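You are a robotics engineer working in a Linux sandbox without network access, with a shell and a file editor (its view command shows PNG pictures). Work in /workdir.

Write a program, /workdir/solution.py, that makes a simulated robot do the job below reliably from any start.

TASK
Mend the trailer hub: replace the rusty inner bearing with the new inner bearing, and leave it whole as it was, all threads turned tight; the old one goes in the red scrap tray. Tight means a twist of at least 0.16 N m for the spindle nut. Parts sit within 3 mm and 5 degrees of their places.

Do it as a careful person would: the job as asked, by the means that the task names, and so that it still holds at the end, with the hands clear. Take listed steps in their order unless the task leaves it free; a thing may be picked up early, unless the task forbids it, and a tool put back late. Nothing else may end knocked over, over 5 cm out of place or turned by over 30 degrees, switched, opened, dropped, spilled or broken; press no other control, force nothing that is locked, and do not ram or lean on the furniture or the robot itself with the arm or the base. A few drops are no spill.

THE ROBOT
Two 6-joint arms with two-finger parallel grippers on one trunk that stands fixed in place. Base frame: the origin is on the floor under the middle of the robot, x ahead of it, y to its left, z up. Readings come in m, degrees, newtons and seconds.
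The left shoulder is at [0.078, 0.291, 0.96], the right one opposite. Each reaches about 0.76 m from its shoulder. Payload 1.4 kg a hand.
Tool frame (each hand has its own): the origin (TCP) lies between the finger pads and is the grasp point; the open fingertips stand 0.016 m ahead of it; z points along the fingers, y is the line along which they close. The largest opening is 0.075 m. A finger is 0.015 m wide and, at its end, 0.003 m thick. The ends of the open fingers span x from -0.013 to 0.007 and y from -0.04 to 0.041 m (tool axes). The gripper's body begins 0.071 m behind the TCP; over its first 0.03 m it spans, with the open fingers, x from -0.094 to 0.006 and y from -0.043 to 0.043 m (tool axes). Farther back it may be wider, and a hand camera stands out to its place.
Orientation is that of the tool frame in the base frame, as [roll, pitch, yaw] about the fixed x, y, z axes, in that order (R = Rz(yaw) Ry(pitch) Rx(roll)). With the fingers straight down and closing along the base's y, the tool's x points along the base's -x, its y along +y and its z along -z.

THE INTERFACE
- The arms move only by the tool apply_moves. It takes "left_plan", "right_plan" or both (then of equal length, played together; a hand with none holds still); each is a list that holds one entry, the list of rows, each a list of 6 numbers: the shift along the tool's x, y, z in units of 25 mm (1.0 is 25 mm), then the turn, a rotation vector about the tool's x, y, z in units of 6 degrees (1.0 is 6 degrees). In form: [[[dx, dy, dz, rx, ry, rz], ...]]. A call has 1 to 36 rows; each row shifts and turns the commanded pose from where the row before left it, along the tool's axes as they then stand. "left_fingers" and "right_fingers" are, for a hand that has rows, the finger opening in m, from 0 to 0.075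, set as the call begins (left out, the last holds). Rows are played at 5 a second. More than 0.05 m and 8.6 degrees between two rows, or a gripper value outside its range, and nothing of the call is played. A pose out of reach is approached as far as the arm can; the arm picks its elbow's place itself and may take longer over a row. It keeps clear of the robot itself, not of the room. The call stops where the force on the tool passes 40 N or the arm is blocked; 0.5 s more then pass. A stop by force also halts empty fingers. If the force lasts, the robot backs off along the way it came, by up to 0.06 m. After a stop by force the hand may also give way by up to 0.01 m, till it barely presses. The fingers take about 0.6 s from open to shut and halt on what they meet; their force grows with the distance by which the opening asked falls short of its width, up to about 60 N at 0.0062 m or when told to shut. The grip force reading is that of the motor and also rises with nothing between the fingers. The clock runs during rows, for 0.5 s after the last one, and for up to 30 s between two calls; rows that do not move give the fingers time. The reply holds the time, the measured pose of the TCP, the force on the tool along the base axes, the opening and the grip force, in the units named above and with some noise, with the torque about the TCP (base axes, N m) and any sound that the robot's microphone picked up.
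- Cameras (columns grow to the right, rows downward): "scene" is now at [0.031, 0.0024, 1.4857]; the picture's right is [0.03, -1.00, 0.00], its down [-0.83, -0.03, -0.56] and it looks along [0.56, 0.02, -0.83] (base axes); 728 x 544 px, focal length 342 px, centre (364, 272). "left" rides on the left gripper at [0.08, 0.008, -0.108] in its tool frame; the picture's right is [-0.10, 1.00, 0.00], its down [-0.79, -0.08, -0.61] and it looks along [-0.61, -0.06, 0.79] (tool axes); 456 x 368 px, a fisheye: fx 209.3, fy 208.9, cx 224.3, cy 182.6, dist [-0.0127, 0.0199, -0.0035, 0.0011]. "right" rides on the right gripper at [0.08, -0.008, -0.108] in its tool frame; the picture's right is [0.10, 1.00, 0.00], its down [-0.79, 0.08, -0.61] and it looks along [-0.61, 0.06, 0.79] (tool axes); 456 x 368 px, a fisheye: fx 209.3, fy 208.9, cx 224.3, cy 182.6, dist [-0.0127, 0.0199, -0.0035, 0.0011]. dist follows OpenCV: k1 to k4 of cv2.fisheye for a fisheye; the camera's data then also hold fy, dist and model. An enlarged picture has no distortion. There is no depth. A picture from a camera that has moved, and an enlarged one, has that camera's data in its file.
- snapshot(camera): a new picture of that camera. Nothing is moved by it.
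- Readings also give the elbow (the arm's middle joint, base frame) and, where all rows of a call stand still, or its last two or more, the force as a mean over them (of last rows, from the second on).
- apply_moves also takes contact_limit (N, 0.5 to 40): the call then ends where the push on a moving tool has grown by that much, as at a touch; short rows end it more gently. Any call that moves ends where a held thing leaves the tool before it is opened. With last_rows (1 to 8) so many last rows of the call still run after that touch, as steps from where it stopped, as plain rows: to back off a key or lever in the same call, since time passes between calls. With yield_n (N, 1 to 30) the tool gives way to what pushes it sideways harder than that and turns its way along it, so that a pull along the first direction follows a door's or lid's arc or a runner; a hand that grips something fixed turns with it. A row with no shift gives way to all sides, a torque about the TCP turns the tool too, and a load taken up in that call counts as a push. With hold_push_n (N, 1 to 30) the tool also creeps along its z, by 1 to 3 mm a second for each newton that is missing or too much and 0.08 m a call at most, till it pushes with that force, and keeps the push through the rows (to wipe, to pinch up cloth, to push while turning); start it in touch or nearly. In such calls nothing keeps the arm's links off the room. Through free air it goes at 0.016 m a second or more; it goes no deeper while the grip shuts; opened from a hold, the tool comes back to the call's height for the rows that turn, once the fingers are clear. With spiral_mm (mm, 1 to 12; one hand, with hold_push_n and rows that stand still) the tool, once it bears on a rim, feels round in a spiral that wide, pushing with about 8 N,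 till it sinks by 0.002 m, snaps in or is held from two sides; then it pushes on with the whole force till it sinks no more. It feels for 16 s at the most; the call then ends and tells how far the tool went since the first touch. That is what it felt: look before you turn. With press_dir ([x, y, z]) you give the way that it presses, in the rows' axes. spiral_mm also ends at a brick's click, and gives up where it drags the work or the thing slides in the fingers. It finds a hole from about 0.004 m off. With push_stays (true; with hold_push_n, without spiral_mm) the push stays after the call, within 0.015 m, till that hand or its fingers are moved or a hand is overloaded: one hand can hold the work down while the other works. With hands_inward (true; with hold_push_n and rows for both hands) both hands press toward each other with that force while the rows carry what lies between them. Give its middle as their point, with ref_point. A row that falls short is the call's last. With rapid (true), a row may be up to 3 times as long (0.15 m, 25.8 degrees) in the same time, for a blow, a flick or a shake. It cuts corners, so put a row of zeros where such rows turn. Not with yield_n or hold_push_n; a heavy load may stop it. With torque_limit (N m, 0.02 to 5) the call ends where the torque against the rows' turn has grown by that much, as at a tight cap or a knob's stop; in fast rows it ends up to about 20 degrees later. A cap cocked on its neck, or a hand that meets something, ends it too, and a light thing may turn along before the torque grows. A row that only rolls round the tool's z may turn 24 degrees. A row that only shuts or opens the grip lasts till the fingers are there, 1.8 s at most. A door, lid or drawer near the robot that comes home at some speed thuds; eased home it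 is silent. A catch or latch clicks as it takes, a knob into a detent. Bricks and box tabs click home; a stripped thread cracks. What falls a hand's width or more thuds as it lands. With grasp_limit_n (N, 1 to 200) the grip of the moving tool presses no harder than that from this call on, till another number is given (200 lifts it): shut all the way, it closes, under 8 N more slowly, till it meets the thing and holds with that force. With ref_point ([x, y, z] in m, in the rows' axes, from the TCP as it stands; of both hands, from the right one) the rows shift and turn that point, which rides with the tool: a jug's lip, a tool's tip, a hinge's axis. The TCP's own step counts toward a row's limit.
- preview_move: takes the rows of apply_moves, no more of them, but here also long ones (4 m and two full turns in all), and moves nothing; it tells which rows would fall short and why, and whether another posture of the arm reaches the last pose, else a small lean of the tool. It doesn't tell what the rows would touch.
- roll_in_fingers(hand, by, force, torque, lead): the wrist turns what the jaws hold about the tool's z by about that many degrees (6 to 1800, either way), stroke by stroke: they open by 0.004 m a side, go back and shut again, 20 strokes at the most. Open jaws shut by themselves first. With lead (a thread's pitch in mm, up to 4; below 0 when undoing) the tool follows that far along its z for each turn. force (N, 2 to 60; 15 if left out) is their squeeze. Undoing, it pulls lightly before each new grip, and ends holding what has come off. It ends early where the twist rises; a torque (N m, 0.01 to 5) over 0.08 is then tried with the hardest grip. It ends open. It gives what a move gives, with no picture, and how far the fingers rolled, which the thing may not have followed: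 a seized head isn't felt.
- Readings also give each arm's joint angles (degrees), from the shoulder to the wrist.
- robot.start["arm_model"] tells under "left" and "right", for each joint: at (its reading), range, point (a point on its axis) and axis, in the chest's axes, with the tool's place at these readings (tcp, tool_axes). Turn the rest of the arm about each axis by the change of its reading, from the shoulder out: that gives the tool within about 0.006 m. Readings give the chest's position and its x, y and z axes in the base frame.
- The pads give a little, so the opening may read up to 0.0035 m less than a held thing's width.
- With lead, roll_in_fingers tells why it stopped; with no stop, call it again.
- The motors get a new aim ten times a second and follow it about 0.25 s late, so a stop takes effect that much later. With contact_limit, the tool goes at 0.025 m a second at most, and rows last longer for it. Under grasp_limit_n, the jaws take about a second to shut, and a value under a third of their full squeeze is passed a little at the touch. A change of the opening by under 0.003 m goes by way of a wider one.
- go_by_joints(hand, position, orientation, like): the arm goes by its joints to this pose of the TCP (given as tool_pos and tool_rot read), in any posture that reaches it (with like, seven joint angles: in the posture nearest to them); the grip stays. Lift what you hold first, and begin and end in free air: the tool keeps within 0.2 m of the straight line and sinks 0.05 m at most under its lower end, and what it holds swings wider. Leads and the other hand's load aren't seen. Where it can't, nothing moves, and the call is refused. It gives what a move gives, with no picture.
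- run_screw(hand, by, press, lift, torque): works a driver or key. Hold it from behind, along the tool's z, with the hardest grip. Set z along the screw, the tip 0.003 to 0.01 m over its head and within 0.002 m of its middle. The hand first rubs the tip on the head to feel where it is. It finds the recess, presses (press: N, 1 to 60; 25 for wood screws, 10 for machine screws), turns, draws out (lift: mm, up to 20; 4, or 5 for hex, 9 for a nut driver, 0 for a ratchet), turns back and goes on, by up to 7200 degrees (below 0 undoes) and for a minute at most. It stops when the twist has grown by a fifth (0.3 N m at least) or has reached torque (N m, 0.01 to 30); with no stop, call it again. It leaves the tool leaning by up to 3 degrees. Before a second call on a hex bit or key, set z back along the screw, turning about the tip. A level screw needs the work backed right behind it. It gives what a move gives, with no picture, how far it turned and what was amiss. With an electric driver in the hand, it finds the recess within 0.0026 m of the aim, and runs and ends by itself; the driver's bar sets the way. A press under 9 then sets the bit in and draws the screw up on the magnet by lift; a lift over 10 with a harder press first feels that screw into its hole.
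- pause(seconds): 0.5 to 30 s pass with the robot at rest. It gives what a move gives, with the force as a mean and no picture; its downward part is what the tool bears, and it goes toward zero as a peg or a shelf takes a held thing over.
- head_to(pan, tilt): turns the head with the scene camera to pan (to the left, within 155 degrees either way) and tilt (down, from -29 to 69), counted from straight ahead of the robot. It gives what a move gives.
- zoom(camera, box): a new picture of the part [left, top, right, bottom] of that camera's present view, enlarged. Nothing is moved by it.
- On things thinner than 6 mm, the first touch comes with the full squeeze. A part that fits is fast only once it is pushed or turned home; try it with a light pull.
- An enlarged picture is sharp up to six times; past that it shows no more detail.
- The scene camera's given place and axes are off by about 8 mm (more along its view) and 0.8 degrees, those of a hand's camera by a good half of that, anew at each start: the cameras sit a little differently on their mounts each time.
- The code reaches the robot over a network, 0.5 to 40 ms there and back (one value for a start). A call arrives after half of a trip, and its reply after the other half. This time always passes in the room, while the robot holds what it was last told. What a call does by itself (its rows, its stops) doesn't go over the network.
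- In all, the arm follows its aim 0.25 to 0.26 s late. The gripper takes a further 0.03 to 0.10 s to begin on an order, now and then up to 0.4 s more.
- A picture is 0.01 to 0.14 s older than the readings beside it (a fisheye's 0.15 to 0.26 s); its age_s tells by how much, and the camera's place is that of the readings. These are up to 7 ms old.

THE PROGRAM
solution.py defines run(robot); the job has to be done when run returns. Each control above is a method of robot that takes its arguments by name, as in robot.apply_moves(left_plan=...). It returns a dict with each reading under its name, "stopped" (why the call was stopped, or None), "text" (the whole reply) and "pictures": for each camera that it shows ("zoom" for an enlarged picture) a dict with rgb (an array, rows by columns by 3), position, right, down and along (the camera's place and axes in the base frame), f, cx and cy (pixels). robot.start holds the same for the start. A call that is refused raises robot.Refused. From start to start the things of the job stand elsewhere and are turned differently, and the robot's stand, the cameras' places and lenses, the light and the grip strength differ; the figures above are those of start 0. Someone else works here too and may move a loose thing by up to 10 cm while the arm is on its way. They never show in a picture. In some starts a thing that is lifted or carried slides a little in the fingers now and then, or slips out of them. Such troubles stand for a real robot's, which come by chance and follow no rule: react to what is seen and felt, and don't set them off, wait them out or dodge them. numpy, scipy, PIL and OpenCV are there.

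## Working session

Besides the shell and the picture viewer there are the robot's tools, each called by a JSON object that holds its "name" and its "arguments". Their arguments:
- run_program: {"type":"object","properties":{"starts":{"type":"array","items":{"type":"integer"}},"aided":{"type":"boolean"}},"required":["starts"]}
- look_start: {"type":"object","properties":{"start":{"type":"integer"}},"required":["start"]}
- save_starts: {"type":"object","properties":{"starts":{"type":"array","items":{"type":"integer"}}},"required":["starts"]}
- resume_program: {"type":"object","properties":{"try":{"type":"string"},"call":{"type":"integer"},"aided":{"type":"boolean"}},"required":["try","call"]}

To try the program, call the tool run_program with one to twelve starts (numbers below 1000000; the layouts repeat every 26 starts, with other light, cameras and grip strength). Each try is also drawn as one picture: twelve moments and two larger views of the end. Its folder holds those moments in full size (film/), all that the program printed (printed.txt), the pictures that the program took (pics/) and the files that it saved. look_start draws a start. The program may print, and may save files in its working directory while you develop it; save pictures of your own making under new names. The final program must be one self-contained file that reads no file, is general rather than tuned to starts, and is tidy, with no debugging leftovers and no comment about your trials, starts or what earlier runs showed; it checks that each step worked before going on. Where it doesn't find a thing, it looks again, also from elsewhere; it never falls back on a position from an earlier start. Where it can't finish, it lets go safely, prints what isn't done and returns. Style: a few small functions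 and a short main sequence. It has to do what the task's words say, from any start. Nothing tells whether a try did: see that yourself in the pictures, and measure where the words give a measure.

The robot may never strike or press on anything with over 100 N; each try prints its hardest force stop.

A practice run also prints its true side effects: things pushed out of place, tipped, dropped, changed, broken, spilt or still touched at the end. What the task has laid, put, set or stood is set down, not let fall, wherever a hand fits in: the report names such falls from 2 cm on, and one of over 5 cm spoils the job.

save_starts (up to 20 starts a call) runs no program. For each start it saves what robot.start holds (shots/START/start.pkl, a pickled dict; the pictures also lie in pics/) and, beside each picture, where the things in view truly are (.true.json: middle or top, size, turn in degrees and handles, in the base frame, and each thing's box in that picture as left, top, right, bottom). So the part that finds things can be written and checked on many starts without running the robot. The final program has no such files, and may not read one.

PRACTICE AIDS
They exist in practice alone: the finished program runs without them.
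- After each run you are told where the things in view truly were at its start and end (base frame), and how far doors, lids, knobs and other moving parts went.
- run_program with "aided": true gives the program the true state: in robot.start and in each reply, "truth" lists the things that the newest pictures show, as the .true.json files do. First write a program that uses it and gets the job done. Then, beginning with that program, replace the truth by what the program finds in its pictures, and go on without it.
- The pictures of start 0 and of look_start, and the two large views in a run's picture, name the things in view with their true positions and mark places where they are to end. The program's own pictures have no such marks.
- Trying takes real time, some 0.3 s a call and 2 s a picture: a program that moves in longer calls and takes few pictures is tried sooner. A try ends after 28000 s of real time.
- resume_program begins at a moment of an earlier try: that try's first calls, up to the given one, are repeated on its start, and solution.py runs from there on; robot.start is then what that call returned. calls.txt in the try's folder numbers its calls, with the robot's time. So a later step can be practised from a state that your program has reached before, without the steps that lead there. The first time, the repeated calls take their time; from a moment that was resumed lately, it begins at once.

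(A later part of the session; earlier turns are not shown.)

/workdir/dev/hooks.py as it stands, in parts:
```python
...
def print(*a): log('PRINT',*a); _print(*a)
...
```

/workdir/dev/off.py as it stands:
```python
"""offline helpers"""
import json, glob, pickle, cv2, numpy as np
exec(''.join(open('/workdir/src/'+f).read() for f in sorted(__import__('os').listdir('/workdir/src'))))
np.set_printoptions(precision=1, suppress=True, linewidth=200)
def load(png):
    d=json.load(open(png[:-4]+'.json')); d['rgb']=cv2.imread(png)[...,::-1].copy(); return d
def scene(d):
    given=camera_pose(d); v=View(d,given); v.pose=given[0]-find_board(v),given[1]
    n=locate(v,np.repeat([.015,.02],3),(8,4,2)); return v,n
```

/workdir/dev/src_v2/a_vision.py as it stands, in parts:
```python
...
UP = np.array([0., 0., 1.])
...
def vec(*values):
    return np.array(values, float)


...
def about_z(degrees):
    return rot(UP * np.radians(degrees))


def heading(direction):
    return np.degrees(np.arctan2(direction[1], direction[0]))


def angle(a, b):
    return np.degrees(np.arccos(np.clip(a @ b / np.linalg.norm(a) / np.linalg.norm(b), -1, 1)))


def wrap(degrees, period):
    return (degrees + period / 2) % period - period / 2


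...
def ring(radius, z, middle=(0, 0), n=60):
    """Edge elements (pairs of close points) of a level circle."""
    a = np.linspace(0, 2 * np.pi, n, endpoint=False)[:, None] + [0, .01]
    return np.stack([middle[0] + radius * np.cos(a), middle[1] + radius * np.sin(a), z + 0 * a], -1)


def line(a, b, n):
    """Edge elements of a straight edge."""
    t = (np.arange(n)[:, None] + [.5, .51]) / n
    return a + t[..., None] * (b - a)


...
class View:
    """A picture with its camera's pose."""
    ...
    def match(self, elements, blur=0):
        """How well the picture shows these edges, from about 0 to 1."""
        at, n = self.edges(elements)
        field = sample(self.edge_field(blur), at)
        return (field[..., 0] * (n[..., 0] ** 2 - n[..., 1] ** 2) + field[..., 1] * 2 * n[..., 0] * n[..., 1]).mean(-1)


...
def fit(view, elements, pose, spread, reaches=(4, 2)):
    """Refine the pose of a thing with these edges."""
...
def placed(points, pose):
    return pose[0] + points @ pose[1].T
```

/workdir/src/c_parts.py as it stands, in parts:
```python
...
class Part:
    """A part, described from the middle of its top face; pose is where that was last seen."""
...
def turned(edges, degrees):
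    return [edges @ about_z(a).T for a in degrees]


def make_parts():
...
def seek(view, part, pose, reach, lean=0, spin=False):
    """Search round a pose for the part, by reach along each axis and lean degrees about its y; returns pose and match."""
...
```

```bash
cd /workdir && awk '/CARRY nut lock \[-/{f=1} /CARRY dust cap \[-/{f=0} f' runs/028_start59/log.txt | sed -n '8,40p' | cut -c1-125; grep ODD runs/028_start63/log.txt | cut -c90-260; for s in 34 54; do awk '/CARRY nut lock \[-/{f=1} f' runs/028_start$s/log.txt | grep -B3 -A3 "HEARD snap" | cut -c1-112; done
```

```text
 536.7 #540 l 1r [-130.5 249.8 12.3] y20 t[0. -0.3] lag [1.6 1.2 3.1] F [1.7 0.7 -0.6] Tz 0.0 w 0.0258 27.4 {'grasp_limit_n':
 538.2 #541 l 5r [-129.9 249.1 22.6] y20 t[0. -0.3] lag [2.2 0.4 1.4] F [-0.2 0.9 -0.6] Tz 0.02 w 0.0258 27.4 
 538.2  see nut l 0.84 [-129.9 249.4 22.6] y20 t[-0.1 0.1] | err [-0.9 -0.6 0.6] y-53 t0 | look [-0.4 0.1 -1.2] [-0.1 0.1 -0.
 541.8 #544 l 14r [-2.6 -1.2 137.5] y-15 t[-0. 0.2] lag [-0.5 -0.8 4.8] F [-3.9 1.2 -0.2] Tz -0.01 w 0.0258 27.0 
 541.8  see nut l 0.79 [-5.4 1.4 138.3] y-15 t[0.4 -1.1] | err [-1.4 0.4 1.3] y-88 t1 | look [-3. 2.7 1.2] [1.1 0.5 -0.1]
 542.7 #547 l 1r [-2. 1.4 137.2] y-15 t[0.2 -0.7] lag [-0.3 0. 4.2] F [-3.8 1.4 -1.3] Tz 0.03 w 0.0258 27.9 
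 542.7  see nut l 0.81 [-2.7 2.2 137.2] y-15 t[0.5 -0.8] | err [-2.7 0.2 1.2] y-89 t1 | look [-0.8 0.8 0.1] [0.1 0.3 0.1]
 543.6 #550 l 1r [0.2 1. 137.9] y-15 t[0.2 -0.2] lag [1. 0.2 4.8] F [2.5 -1. 0.2] Tz 0.03 w 0.0258 27.1 
 543.6  see nut l 0.80 [-0.2 1.5 136.7] y-15 t[0.4 -0.5] | err [-3.2 0.5 0.7] y-89 t0 | look [-0.3 0.4 -1.3] [0.3 0.1 0. ]
 544.5 #553 l 1r [-0.8 0.9 135. ] y-15 t[0.3 -0.2] lag [0.4 0.5 2.6] F [-4.4 1.2 -1.5] Tz 0.0 w 0.0258 27.5 
 544.5  see nut l 0.79 [-0.1 0.3 134.4] y-15 t[0.2 -0.1] | err [-2.1 0.3 -0.6] y-89 t0 | look [0.6 -0.5 -0.5] [-0.2 -0. -0. ]
 545.6 #556 l 2r [0.4 0. 125.2] y-15 t[0.1 -0.1] lag [0.9 0.2 3.4] F [-2.4 1.4 1.2] Tz -0.05 w 0.0258 28.0 
 546.6 #557 l 2r [0.4 0.7 120.9] y-15 t[-0. -0.1] lag [0.9 0.9 9.1] F [2.2 -1.1 11.3] Tz 0.01 w 0.0257 27.2 
 547.5 #558 l 2r [1.3 -0. 115.6] y-15 t[-0.3 0.2] lag [1.8 0.2 13.7] F [-3.3 0.1 17.2] Tz 0.0 w 0.0258 27.5 
 548.2 #559 l 1r [1.1 -0.1 115.5] y-15 t[-0.3 0.2] lag [1.6 0.1 14. ] F [-2.7 -0.5 17.7] Tz 0.0 w 0.0258 27.3 
 548.2  see nut l 0.51 [0.6 0.2 113.1] y-15 t[3.6 -1. ] | err [-3.4 1.2 -6.9] y-90 t20 | look [1.1 -0.5 4.3] [-0.2 -0.5 0.1]
 548.2 NOTE feel True nut lock [3.8 0.4 5.8] [-0.2 4.7 0.1] w 0.0258
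 549.5 #562 l 3r [0.6 0.4 115.1] y-15 t[3.9 -1. ] lag [1.7 0.3 5.6] F [-5.5 1.8 3.2] Tz 0.04 w 0.0258 26.7 
 550.9 #563 l 1r [0.8 -0.2 115.9] y-15 t[3.8 -0.9] lag [1.8 -0.3 6.4] F [1.2 0.2 0.3] Tz -0.04 w 0.0448 0.0 
 550.9  see nut l 0.48 [-3. 1. 117.] y-15 t[-0.1 -0.4] | err [-7. 2. -3.] y-90 t21 | look [-0.3 0.5 -3. ] [0.2 0.4 -0. ]
 21 (row 21: joint 4 at its end (1 is at the shoulder); short by 0.006 m and 2.0 degrees)'}
 535.7  see nut l 0.70 [0.4 0.9 133.6] y-17 t[0.2 0.3] | err [-1.6 0.9 0.6] y-90 t1 | look [0.2 -0.4 -0.1] [-0.1
 536.6 #566 l 1r [-0.2 0.7 132.4] y-17 t[0.3 0.2] lag [-0.6 -1.2 6.7] F [2.3 -0.7 0.1] Tz -0.04 w 0.0259 28.1 
 537.5 #567 l 2r [0.2 0.8 123.1] y-17 t[0.3 0.2] lag [-0.2 -1.1 7.4] F [-1.1 -0.3 1. ] Tz -0.02 w 0.0259 27.8 
 538.5  HEARD snap
 538.5 #568 l 2r [-1.1 1.1 115.4] y-17 t[0.6 0.4] lag [-1.5 -0.7 9.8] F [-1.5 0.1 8.5] Tz 0.09 w 0.0259 27.4 
 539.4 #569 l 2r [-1.6 1.1 113.6] y-17 t[0.4 0.4] lag [-2. -0.7 16.4] F [-1.8 0. 18.9] Tz 0.0 w 0.0259 27.0 
 539.4  see nut l 0.63 [-0.8 0.3 116.6] y-17 t[0.3 0.6] | err [-0.8 0.3 0.6] y-90 t0 | look [0.3 -0.6 3.2] [-0.4
--
 563.2 #613 l 2r [-0.2 -0.9 142. ] y-17 t[-0.2 0.1] lag [-0.5 0.3 7.5] F [0.4 -0.2 0.5] Tz 0.01 w 0.054 27.5 
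 564.1 #614 l 2r [-0.6 -0.4 132. ] y-17 t[-0.2 0.1] lag [-0.9 0.8 7.5] F [0.3 -0.9 -0.6] Tz 0.0 w 0.054 27.1 
 565.0 #615 l 2r [-0.6 -0.4 122.2] y-17 t[0.1 0.1] lag [-0.9 0.8 7.7] F [-0.7 -0.7 -0.5] Tz 0.0 w 0.054 27.4 
 565.9  HEARD snap
 565.9 #616 l 2r [-1. 0.4 118.8] y-17 t[0. 0.1] lag [-1.3 1.6 14.3] F [-1.8 -0.1 15.9] Tz 0.0 w 0.054 27.5 
 566.6 #617 l 1r [-1.1 0.1 118.4] y-17 t[-0.1 0. ] lag [-1.4 1.3 15.9] F [-1.7 0.5 16.6] Tz 0.0 w 0.054 27.3 
 566.6  see dust 0.63 [-0.6 0. 120.5] y-17 t[0.2 0. ] | err [-1.6 0. 0.5] y-89 t0 | look [0.5 -0.1 2.2] [-0.1 -0
 560.9 #590 l 1r [0.3 -0.7 131. ] y-25 t[-0.2 0.2] lag [2. 1. 1.3] F [-1. 0.9 -0.2] Tz 0.02 w 0.0259 28.5 
 560.9  see nut l 0.75 [0.7 0.4 131. ] y-25 t[-0.2 0.1] | err [-1.3 0.4 1. ] y-90 t0 | look [0.4 1. 0.1] [0.2 0.
 562.1 #593 l 2r [0.6 1.5 123.6] y-25 t[-0. 0.] lag [1.9 2.1 3.9] F [0.4 -0.4 2.1] Tz 0.02 w 0.0259 27.8 
 563.0  HEARD snap
 563.0 #594 l 2r [-1.1 1.2 116.1] y-25 t[0.1 0.1] lag [0.2 1.8 6.5] F [0. -1.3 9.7] Tz 0.02 w 0.0259 28.2 
 564.0 #595 l 2r [-1.3 1.6 114.6] y-24 t[-0. 0.3] lag [-0. 2.3 11.9] F [-3. -0.2 18.5] Tz 0.07 w 0.0259 28.1 
 564.0  see nut l 0.76 [-0.9 0.4 116.9] y-25 t[-0. 0.] | err [-0.9 0.4 0.9] y-91 t0 | look [0.1 -1.1 2.3] [-0.2 
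--
 586.5 #633 l 2r [-2.7 1.1 141.2] y-25 t[-0.1 -0.2] lag [0.2 2. 3.3] F [1.1 -0.8 0.1] Tz 0.0 w 0.0543 28.7 
 587.5 #634 l 2r [-2.8 1.6 131.6] y-25 t[-0.1 -0.2] lag [0.1 2.5 3.7] F [0.7 -0.3 -0.3] Tz -0.02 w 0.0543 29.3 
 588.4 #635 l 2r [-1.1 1.1 121.5] y-25 t[-0.4 0. ] lag [1.8 2. 3.6] F [2.5 -0.6 4.5] Tz 0.03 w 0.0543 28.7 
 589.4  HEARD snap
 589.4 #636 l 2r [-1.2 0.6 118.6] y-25 t[-0.5 0.1] lag [1.7 1.5 10.7] F [-0.1 1.1 14.8] Tz 0.01 w 0.0543 29.3 
 590.1 #637 l 1r [-1.4 0.9 117.7] y-25 t[-0.7 0.1] lag [1.6 1.8 13.3] F [-2.5 1.3 22.2] Tz 0.0 w 0.0543 28.5 
 590.1  see dust 0.78 [-0.2 0.7 120.7] y-25 t[0.2 -0.1] | err [-1.2 -0.3 0.7] y-90 t0 | look [1.1 -0.2 2.7] [-0.
```

```bash
cd /workdir && cat > dev/bias.py <<'EOF'
exec(open('/workdir/dev/off.py').read())
import sys,collections
runs=[r for p in sys.argv[1:] for r in sorted(glob.glob(f'runs/{p}*/rec.pkl'))]
P={p.name:p for p in make_parts().values()}
S=collections.defaultdict(list)
for f in runs:
    R=pickle.load(open(f,'rb')); T=collections.defaultdict(list)
    for r in R:
        if r['true'] is None or r['data']['rgb'].shape[0]!=r['data']['rgb'].shape[1] or r['out'][1]<.35 or r['true'][2]>4: continue
        p=r['out'][0][0]; e=(p-r['true'][0])*1000; part=P[r['part']]
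        held='lean' in r['kw']; on=np.linalg.norm(p[:2])<.008
        k='held' if held and on and p[2]>part.seat+.008 else 'seat' if on and not held and r['n']<300 and abs(p[2]-part.seat)<.003 else None
        if k: T[r['part'].replace('rusty','new'),k].append(e)
    for (n,k),v in T.items():
        S[n,k].append(np.mean(v,0)); S[n,k+' all']+=v
    for n in P:
        if (n,'held') in T and (n,'seat') in T: S[n,'diff'].append(np.mean(T[n,'held'],0)-np.mean(T[n,'seat'],0))
for k in sorted(S):
    v=np.array(S[k])
    if 'seat all' not in k[1]: print(f'{k[0][:12]:12} {k[1]:9} n={len(v):3} mean',v.mean(0),'sd',v.std(0),'x range',np.array([v[:,0].min(),v[:,0].max()]))
EOF
python3 dev/bias.py 026 028
```

```text
dust cap     diff      n= 11 mean [-0.1 -0.2 -0.2] sd [0.6 0.4 0.7] x range [-1.2  0.8]
dust cap     held      n= 11 mean [-1.2  0.2  0.5] sd [0.5 0.4 0.8] x range [-2.  -0.2]
dust cap     held all  n= 28 mean [-1.1  0.2  0.3] sd [0.7 0.5 0.8] x range [-2.8  0.9]
dust cap     seat      n= 11 mean [-1.1  0.4  0.7] sd [0.2 0.1 0.1] x range [-1.4 -0.8]
hub          diff      n= 10 mean [-0.1 -0.  -0. ] sd [0.4 0.3 0.5] x range [-0.8  0.6]
hub          held      n= 10 mean [-0.5  0.2  1. ] sd [0.4 0.2 0.5] x range [-0.9  0.3]
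hub          held all  n= 54 mean [-0.5  0.2  1. ] sd [0.5 0.4 0.7] x range [-1.8  0.6]
hub          seat      n= 10 mean [-0.4  0.2  1. ] sd [0.1 0.4 0.1] x range [-0.6 -0.1]
new bearing  diff      n=  9 mean [-0.7  0.   0.3] sd [0.4 0.1 0.5] x range [-1.5 -0.2]
new bearing  held      n=  9 mean [-0.8  0.1  1.2] sd [0.2 0.2 0.5] x range [-1.3 -0.4]
new bearing  held all  n= 39 mean [-0.8  0.1  1.2] sd [0.5 0.4 0.8] x range [-1.9  0.2]
new bearing  seat      n= 10 mean [-0.   0.1  0.9] sd [0.2 0.2 0.1] x range [-0.3  0.3]
nut lock     diff      n= 11 mean [ 0.4 -0.3 -0.3] sd [0.3 0.1 0.6] x range [-0.1  1. ]
nut lock     held      n= 11 mean [-1.4  0.4  1.2] sd [0.4 0.2 0.6] x range [-2.2 -0.7]
nut lock     held all  n= 24 mean [-1.6  0.4  1.1] sd [0.6 0.4 0.7] x range [-3.2 -0.6]
nut lock     seat      n= 11 mean [-1.8  0.7  1.5] sd [0.3 0.2 0.2] x range [-2.6 -1.4]
outer bearin diff      n= 10 mean [-0.4 -0.   0.4] sd [0.6 0.3 0.4] x range [-1.5  0.4]
outer bearin held      n= 10 mean [-0.2  0.   0.9] sd [0.4 0.3 0.4] x range [-0.9  0.7]
outer bearin held all  n= 40 mean [-0.3  0.1  0.9] sd [0.5 0.4 0.5] x range [-1.3  1.3]
outer bearin seat      n= 10 mean [0.1 0.1 0.5] sd [0.3 0.1 0.1] x range [-0.3  0.5]
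spindle nut  diff      n= 10 mean [-0.4  0.3  1.3] sd [0.5 0.3 0.5] x range [-1.   0.6]
spindle nut  held      n= 10 mean [-0.8  0.5  1.5] sd [0.3 0.2 0.5] x range [-1.2 -0.4]
spindle nut  held all  n= 61 mean [-0.9  0.5  1.6] sd [0.5 0.5 0.7] x range [-2.1  1. ]
spindle nut  seat      n= 10 mean [-0.5  0.2  0.2] sd [0.3 0.2 0.5] x range [-1.  -0.1]
```

```bash
cd /workdir && cat > dev/tune.py <<'EOF'
exec(open('/workdir/dev/off.py').read())
import collections,os
def records(name,prefixes=('026','028')):
    f=f'/tmp/recs_{name[:4]}.pkl'
    if not os.path.exists(f):
        out=[]
        for p in prefixes:
            for g in sorted(glob.glob(f'runs/{p}*/rec.pkl')):
                rs=[r for r in pickle.load(open(g,'rb')) if r['part'].replace('rusty','new').startswith(name) and r['true'] is not None and r['data']['rgb'].shape[0]==r['data']['rgb'].shape[1] and r['true'][2]<=4]
                for r in rs: r['run']=g.split('/')[1]
                out+=rs[::2] if name!='spin' else rs[::2]+rs[-1:]
        pickle.dump(out,open(f,'wb'))
    return pickle.load(open(f,'rb'))
def kind(r,part):
    p=r['true'][0]; held='lean' in r['kw']; on=np.linalg.norm(p[:2])<.008
    return 'tight' if on and part.symmetry==60 and p[2]<.105 else ('held' if held and p[2]>part.seat+.006 else 'seat') if on else 'board'
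def trial(tag,part,R):
    S=collections.defaultdict(list)
    for r in R:
        v=View(r['data'],r['cam']); pose=r['out'][0]
        if np.linalg.norm(pose[0]-r['true'][0])>.005: continue
        pose=fit(v,part.edges,pose,vec(.005,.005,.003,.03,.03,.05 if part.symmetry else 1e-4))
        S[kind(r,part)].append([*(pose[0]-r['true'][0])*1000,angle(pose[1][:,2],UP)-r['true'][2],10*v.match(placed(part.edges,pose))])
    for k in sorted(S):
        v=np.array(S[k]); print(f'{tag:14}{k:6}{len(v):3}',v.mean(0),'sd',v.std(0),'min score %.2f'%(v[:,4].min()/10))
def arc(radius,z,n=60,half=55): 
    e=ring(radius,z,n=n); return e[e[:,0,0]<-radius*np.cos(np.radians(half))]
EOF
cat > /tmp/t.py <<'EOF'
exec(open('/workdir/dev/tune.py').read())
R=records('nut l')
for tag,e in dict(r131=[ring(.0131,0)],foot=[ring(.0131,0),arc(.0134,-.0117)],foot2=[ring(.0132,-.0002),arc(.0134,-.0117,half=75)]).items():
    trial(tag,Part('l',.027,.012,.116,.0095,e),R)
R=records('dust')
for tag,e in dict(r2585=[ring(.02585,0,n=90)]).items():
    trial(tag,Part('l',.055,.053,.12,.0095,e),R)
R=records('spin')
flat=line(vec(-.006,.015,0),vec(.006,.015,0),7); corner=line(vec(.0173,0,-.002),vec(.0173,0,-.011),5); foot=line(vec(-.006,.015,-.013),vec(.006,.015,-.013),5)
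for tag,(a,b) in dict(old=([ring(.0097,0)],turned(np.vstack([flat,corner]),range(0,360,60))),circ=([ring(.0097,0),ring(.015,0)],turned(corner,(120,180,240))),
   circ2=([ring(.0098,0),ring(.0151,0)],turned(corner,(120,180,240))+turned(foot,(60,120)))).items():
    trial(tag,Part('n',.03,.013,.11,.0095,a,b,60),R)
EOF
time python3 /tmp/t.py
```

```text
r131          board  34 [ 0.2 -0.3 -0.6  0.2  8.1] sd [0.4 1.3 0.6 0.4 0.6] min score 0.68
r131          held   11 [-0.1 -0.3 -0.4  0.1  7.6] sd [0.5 0.3 0.7 0.4 0.5] min score 0.65
r131          seat   29 [-0.3  0.   0.3  0.5  7.4] sd [0.4 0.2 0.4 0.3 0.4] min score 0.64
foot          board  34 [ 0.2 -0.4 -0.6  0.2  8.5] sd [0.5 1.3 0.6 0.4 0.6] min score 0.57
foot          held   11 [-0.7 -0.1  0.   0.3  8.1] sd [0.6 0.3 0.7 0.3 0.4] min score 0.73
foot          seat   29 [-0.7  0.2  0.6  0.5  7.9] sd [0.3 0.1 0.3 0.3 0.3] min score 0.72
foot2         board  34 [-0.1 -0.5 -0.3  0.4  8.1] sd [0.5 1.3 0.7 0.6 0.7] min score 0.54
foot2         held   11 [-0.8 -0.   0.   0.3  7.5] sd [0.6 0.3 0.7 0.6 0.3] min score 0.71
foot2         seat   29 [-0.7  0.2  0.6  0.7  7.7] sd [0.3 0.1 0.3 0.3 0.3] min score 0.71
r2585         board  31 [ 1.5  0.4 -1.3  0.1  8.3] sd [1.4 1.6 1.2 0.3 0.6] min score 0.57
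r2585         held   14 [-0.2 -0.2 -0.6  0.1  6.9] sd [0.6 0.5 0.7 0.3 0.6] min score 0.60
r2585         seat   31 [-0.2 -0.1 -0.2  0.1  7.6] sd [0.3 0.2 0.2 0.2 0.7] min score 0.63
old           board  40 [-0.9 -0.5  0.6  0.1  7.2] sd [0.5 0.8 0.6 0.3 0.4] min score 0.55
old           held   27 [-1.   0.5  1.6  0.   5.8] sd [0.5 0.5 0.6 0.5 0.4] min score 0.51
old           seat   32 [-0.5  0.3  0.2  0.5  5.4] sd [0.9 0.6 1.  0.7 0.5] min score 0.44
old           tight  14 [0.5 0.2 0.1 0.7 3.8] sd [1.2 0.4 1.1 0.4 0.5] min score 0.31
circ          board  40 [-1.  -0.5  0.8  0.2  8.5] sd [0.5 0.8 0.6 0.2 0.4] min score 0.67
circ          held   27 [-1.1  0.6  1.7  0.   7.2] sd [0.6 0.5 0.6 0.5 0.3] min score 0.68
circ          seat   32 [-1.1  0.6  0.9  0.6  6.8] sd [0.5 0.4 0.8 0.4 0.4] min score 0.56
circ          tight  14 [-0.9 -0.1  1.3  0.7  4.6] sd [1.1 0.3 0.8 0.4 0.6] min score 0.32
circ2         board  40 [-0.7 -0.5  0.5  0.2  8.4] sd [0.5 0.7 0.6 0.3 0.5] min score 0.65
circ2         held   27 [-0.7  0.4  1.4  0.1  7.1] sd [0.5 0.4 0.6 0.4 0.3] min score 0.66
circ2         seat   32 [-1.   0.6  0.9  0.2  7. ] sd [0.3 0.2 0.5 0.1 0.3] min score 0.62
circ2         tight  14 [-0.8 -0.2  1.3  0.3  5.3] sd [0.5 0.1 0.7 0.3 0.4] min score 0.45
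real	0m24.322s
user	0m23.782s
sys	0m0.712s
```

```bash
cd /workdir && cat > /tmp/t.py <<'EOF'
exec(open('/workdir/dev/tune.py').read())
R=records('nut l')
trial('foot',Part('l',.027,.012,.116,.0095,[ring(.0131,0),arc(.0135,-.012)]),R)
R=records('new')
trial('b',Part('l',.045,.018,.05,.0095,[ring(.0196,0),ring(.0145,0)]),R)
trial('b+band',Part('l',.045,.018,.05,.0095,[ring(.0196,0),ring(.0145,0),arc(.0222,-.0125)]),R)
R=records('spin')
corner=line(vec(.0173,0,-.002),vec(.0173,0,-.011),5); foot=line(vec(-.006,.015,-.013),vec(.006,.015,-.013),5)
p=Part('n',.03,.013,.11,.0095,[ring(.0099,0),ring(.01525,0)],turned(corner,(120,180,240))+turned(foot,(60,120)),60)
trial('n',p,R)
E=collections.defaultdict(list)
for r in R[::2]:
    v=View(r['data'],r['cam']); h=heading(r['true'][0]-r['cam'][0])+np.random.uniform(-8,8)
    pose,s=seek(v,p,(r['true'][0]+vec(.002,-.002,0),about_z(h)),vec(.005,.005,.002),spin=True)
    E[kind(r,p)].append(round(wrap(heading(pose[1][:,0])-r['true'][1],60)))
print(dict(E))
EOF
time python3 /tmp/t.py
```

```text
foot          board  34 [ 0.4 -0.3 -0.8  0.3  8.2] sd [0.7 1.3 0.7 0.4 0.9] min score 0.56
foot          held   11 [ 0.4 -0.5 -0.9  0.1  8.1] sd [0.5 0.3 0.7 0.5 0.4] min score 0.72
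foot          seat   29 [ 0.1 -0.2 -0.1  0.5  7.8] sd [0.6 0.3 0.4 0.3 0.6] min score 0.53
b             board  42 [ 1.2 -1.1 -1.   0.1  7.9] sd [1.4 0.9 0.9 0.3 0.8] min score 0.60
b             held   16 [ 0.3 -0.4  0.8  0.   7.8] sd [0.5 0.3 0.8 0.3 0.5] min score 0.63
b             seat   29 [ 0.9 -0.4  0.2  0.2  5.1] sd [0.3 0.2 0.4 0.1 0.4] min score 0.42
b+band        board  42 [ 1.  -0.9 -0.8  0.1  7.9] sd [1.4 0.8 0.9 0.3 0.9] min score 0.57
b+band        held   16 [ 0.1 -0.3  0.9  0.1  7.9] sd [0.5 0.3 0.8 0.3 0.5] min score 0.65
b+band        seat   29 [ 0.6 -0.2  0.4  0.3  5.2] sd [0.3 0.3 0.4 0.3 0.5] min score 0.40
n             board  40 [-0.7 -0.5  0.4  0.6  8.3] sd [0.4 0.7 0.6 0.5 0.5] min score 0.63
n             held   27 [-0.6  0.3  1.3  0.3  6.9] sd [0.5 0.4 0.6 0.4 0.3] min score 0.64
n             seat   32 [-0.8  0.4  0.7  0.4  6.9] sd [0.3 0.2 0.4 0.1 0.3] min score 0.61
n             tight  14 [-0.4 -0.1  1.   0.6  5.3] sd [0.6 0.2 0.6 0.2 0.3] min score 0.47
{'seat': [0, 0, 0, 0, 0, 0, 0, 0, 0, 0, 0, 0, 0, 0, 0, 0], 'board': [0, 0, 1, 0, 0, 0, 0, 0, 0, 0, 0, 1, 1, 0, 0, 0, 0, 0, 0, 0], 'held': [0, 0, 0, 0, 0, 0, 6, 0, 0, 0, 0, 0, 0], 'tight': [0, 0, 0, 0, 0, 0, 0, 0]}
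real	0m16.535s
user	0m15.848s
sys	0m0.864s
```

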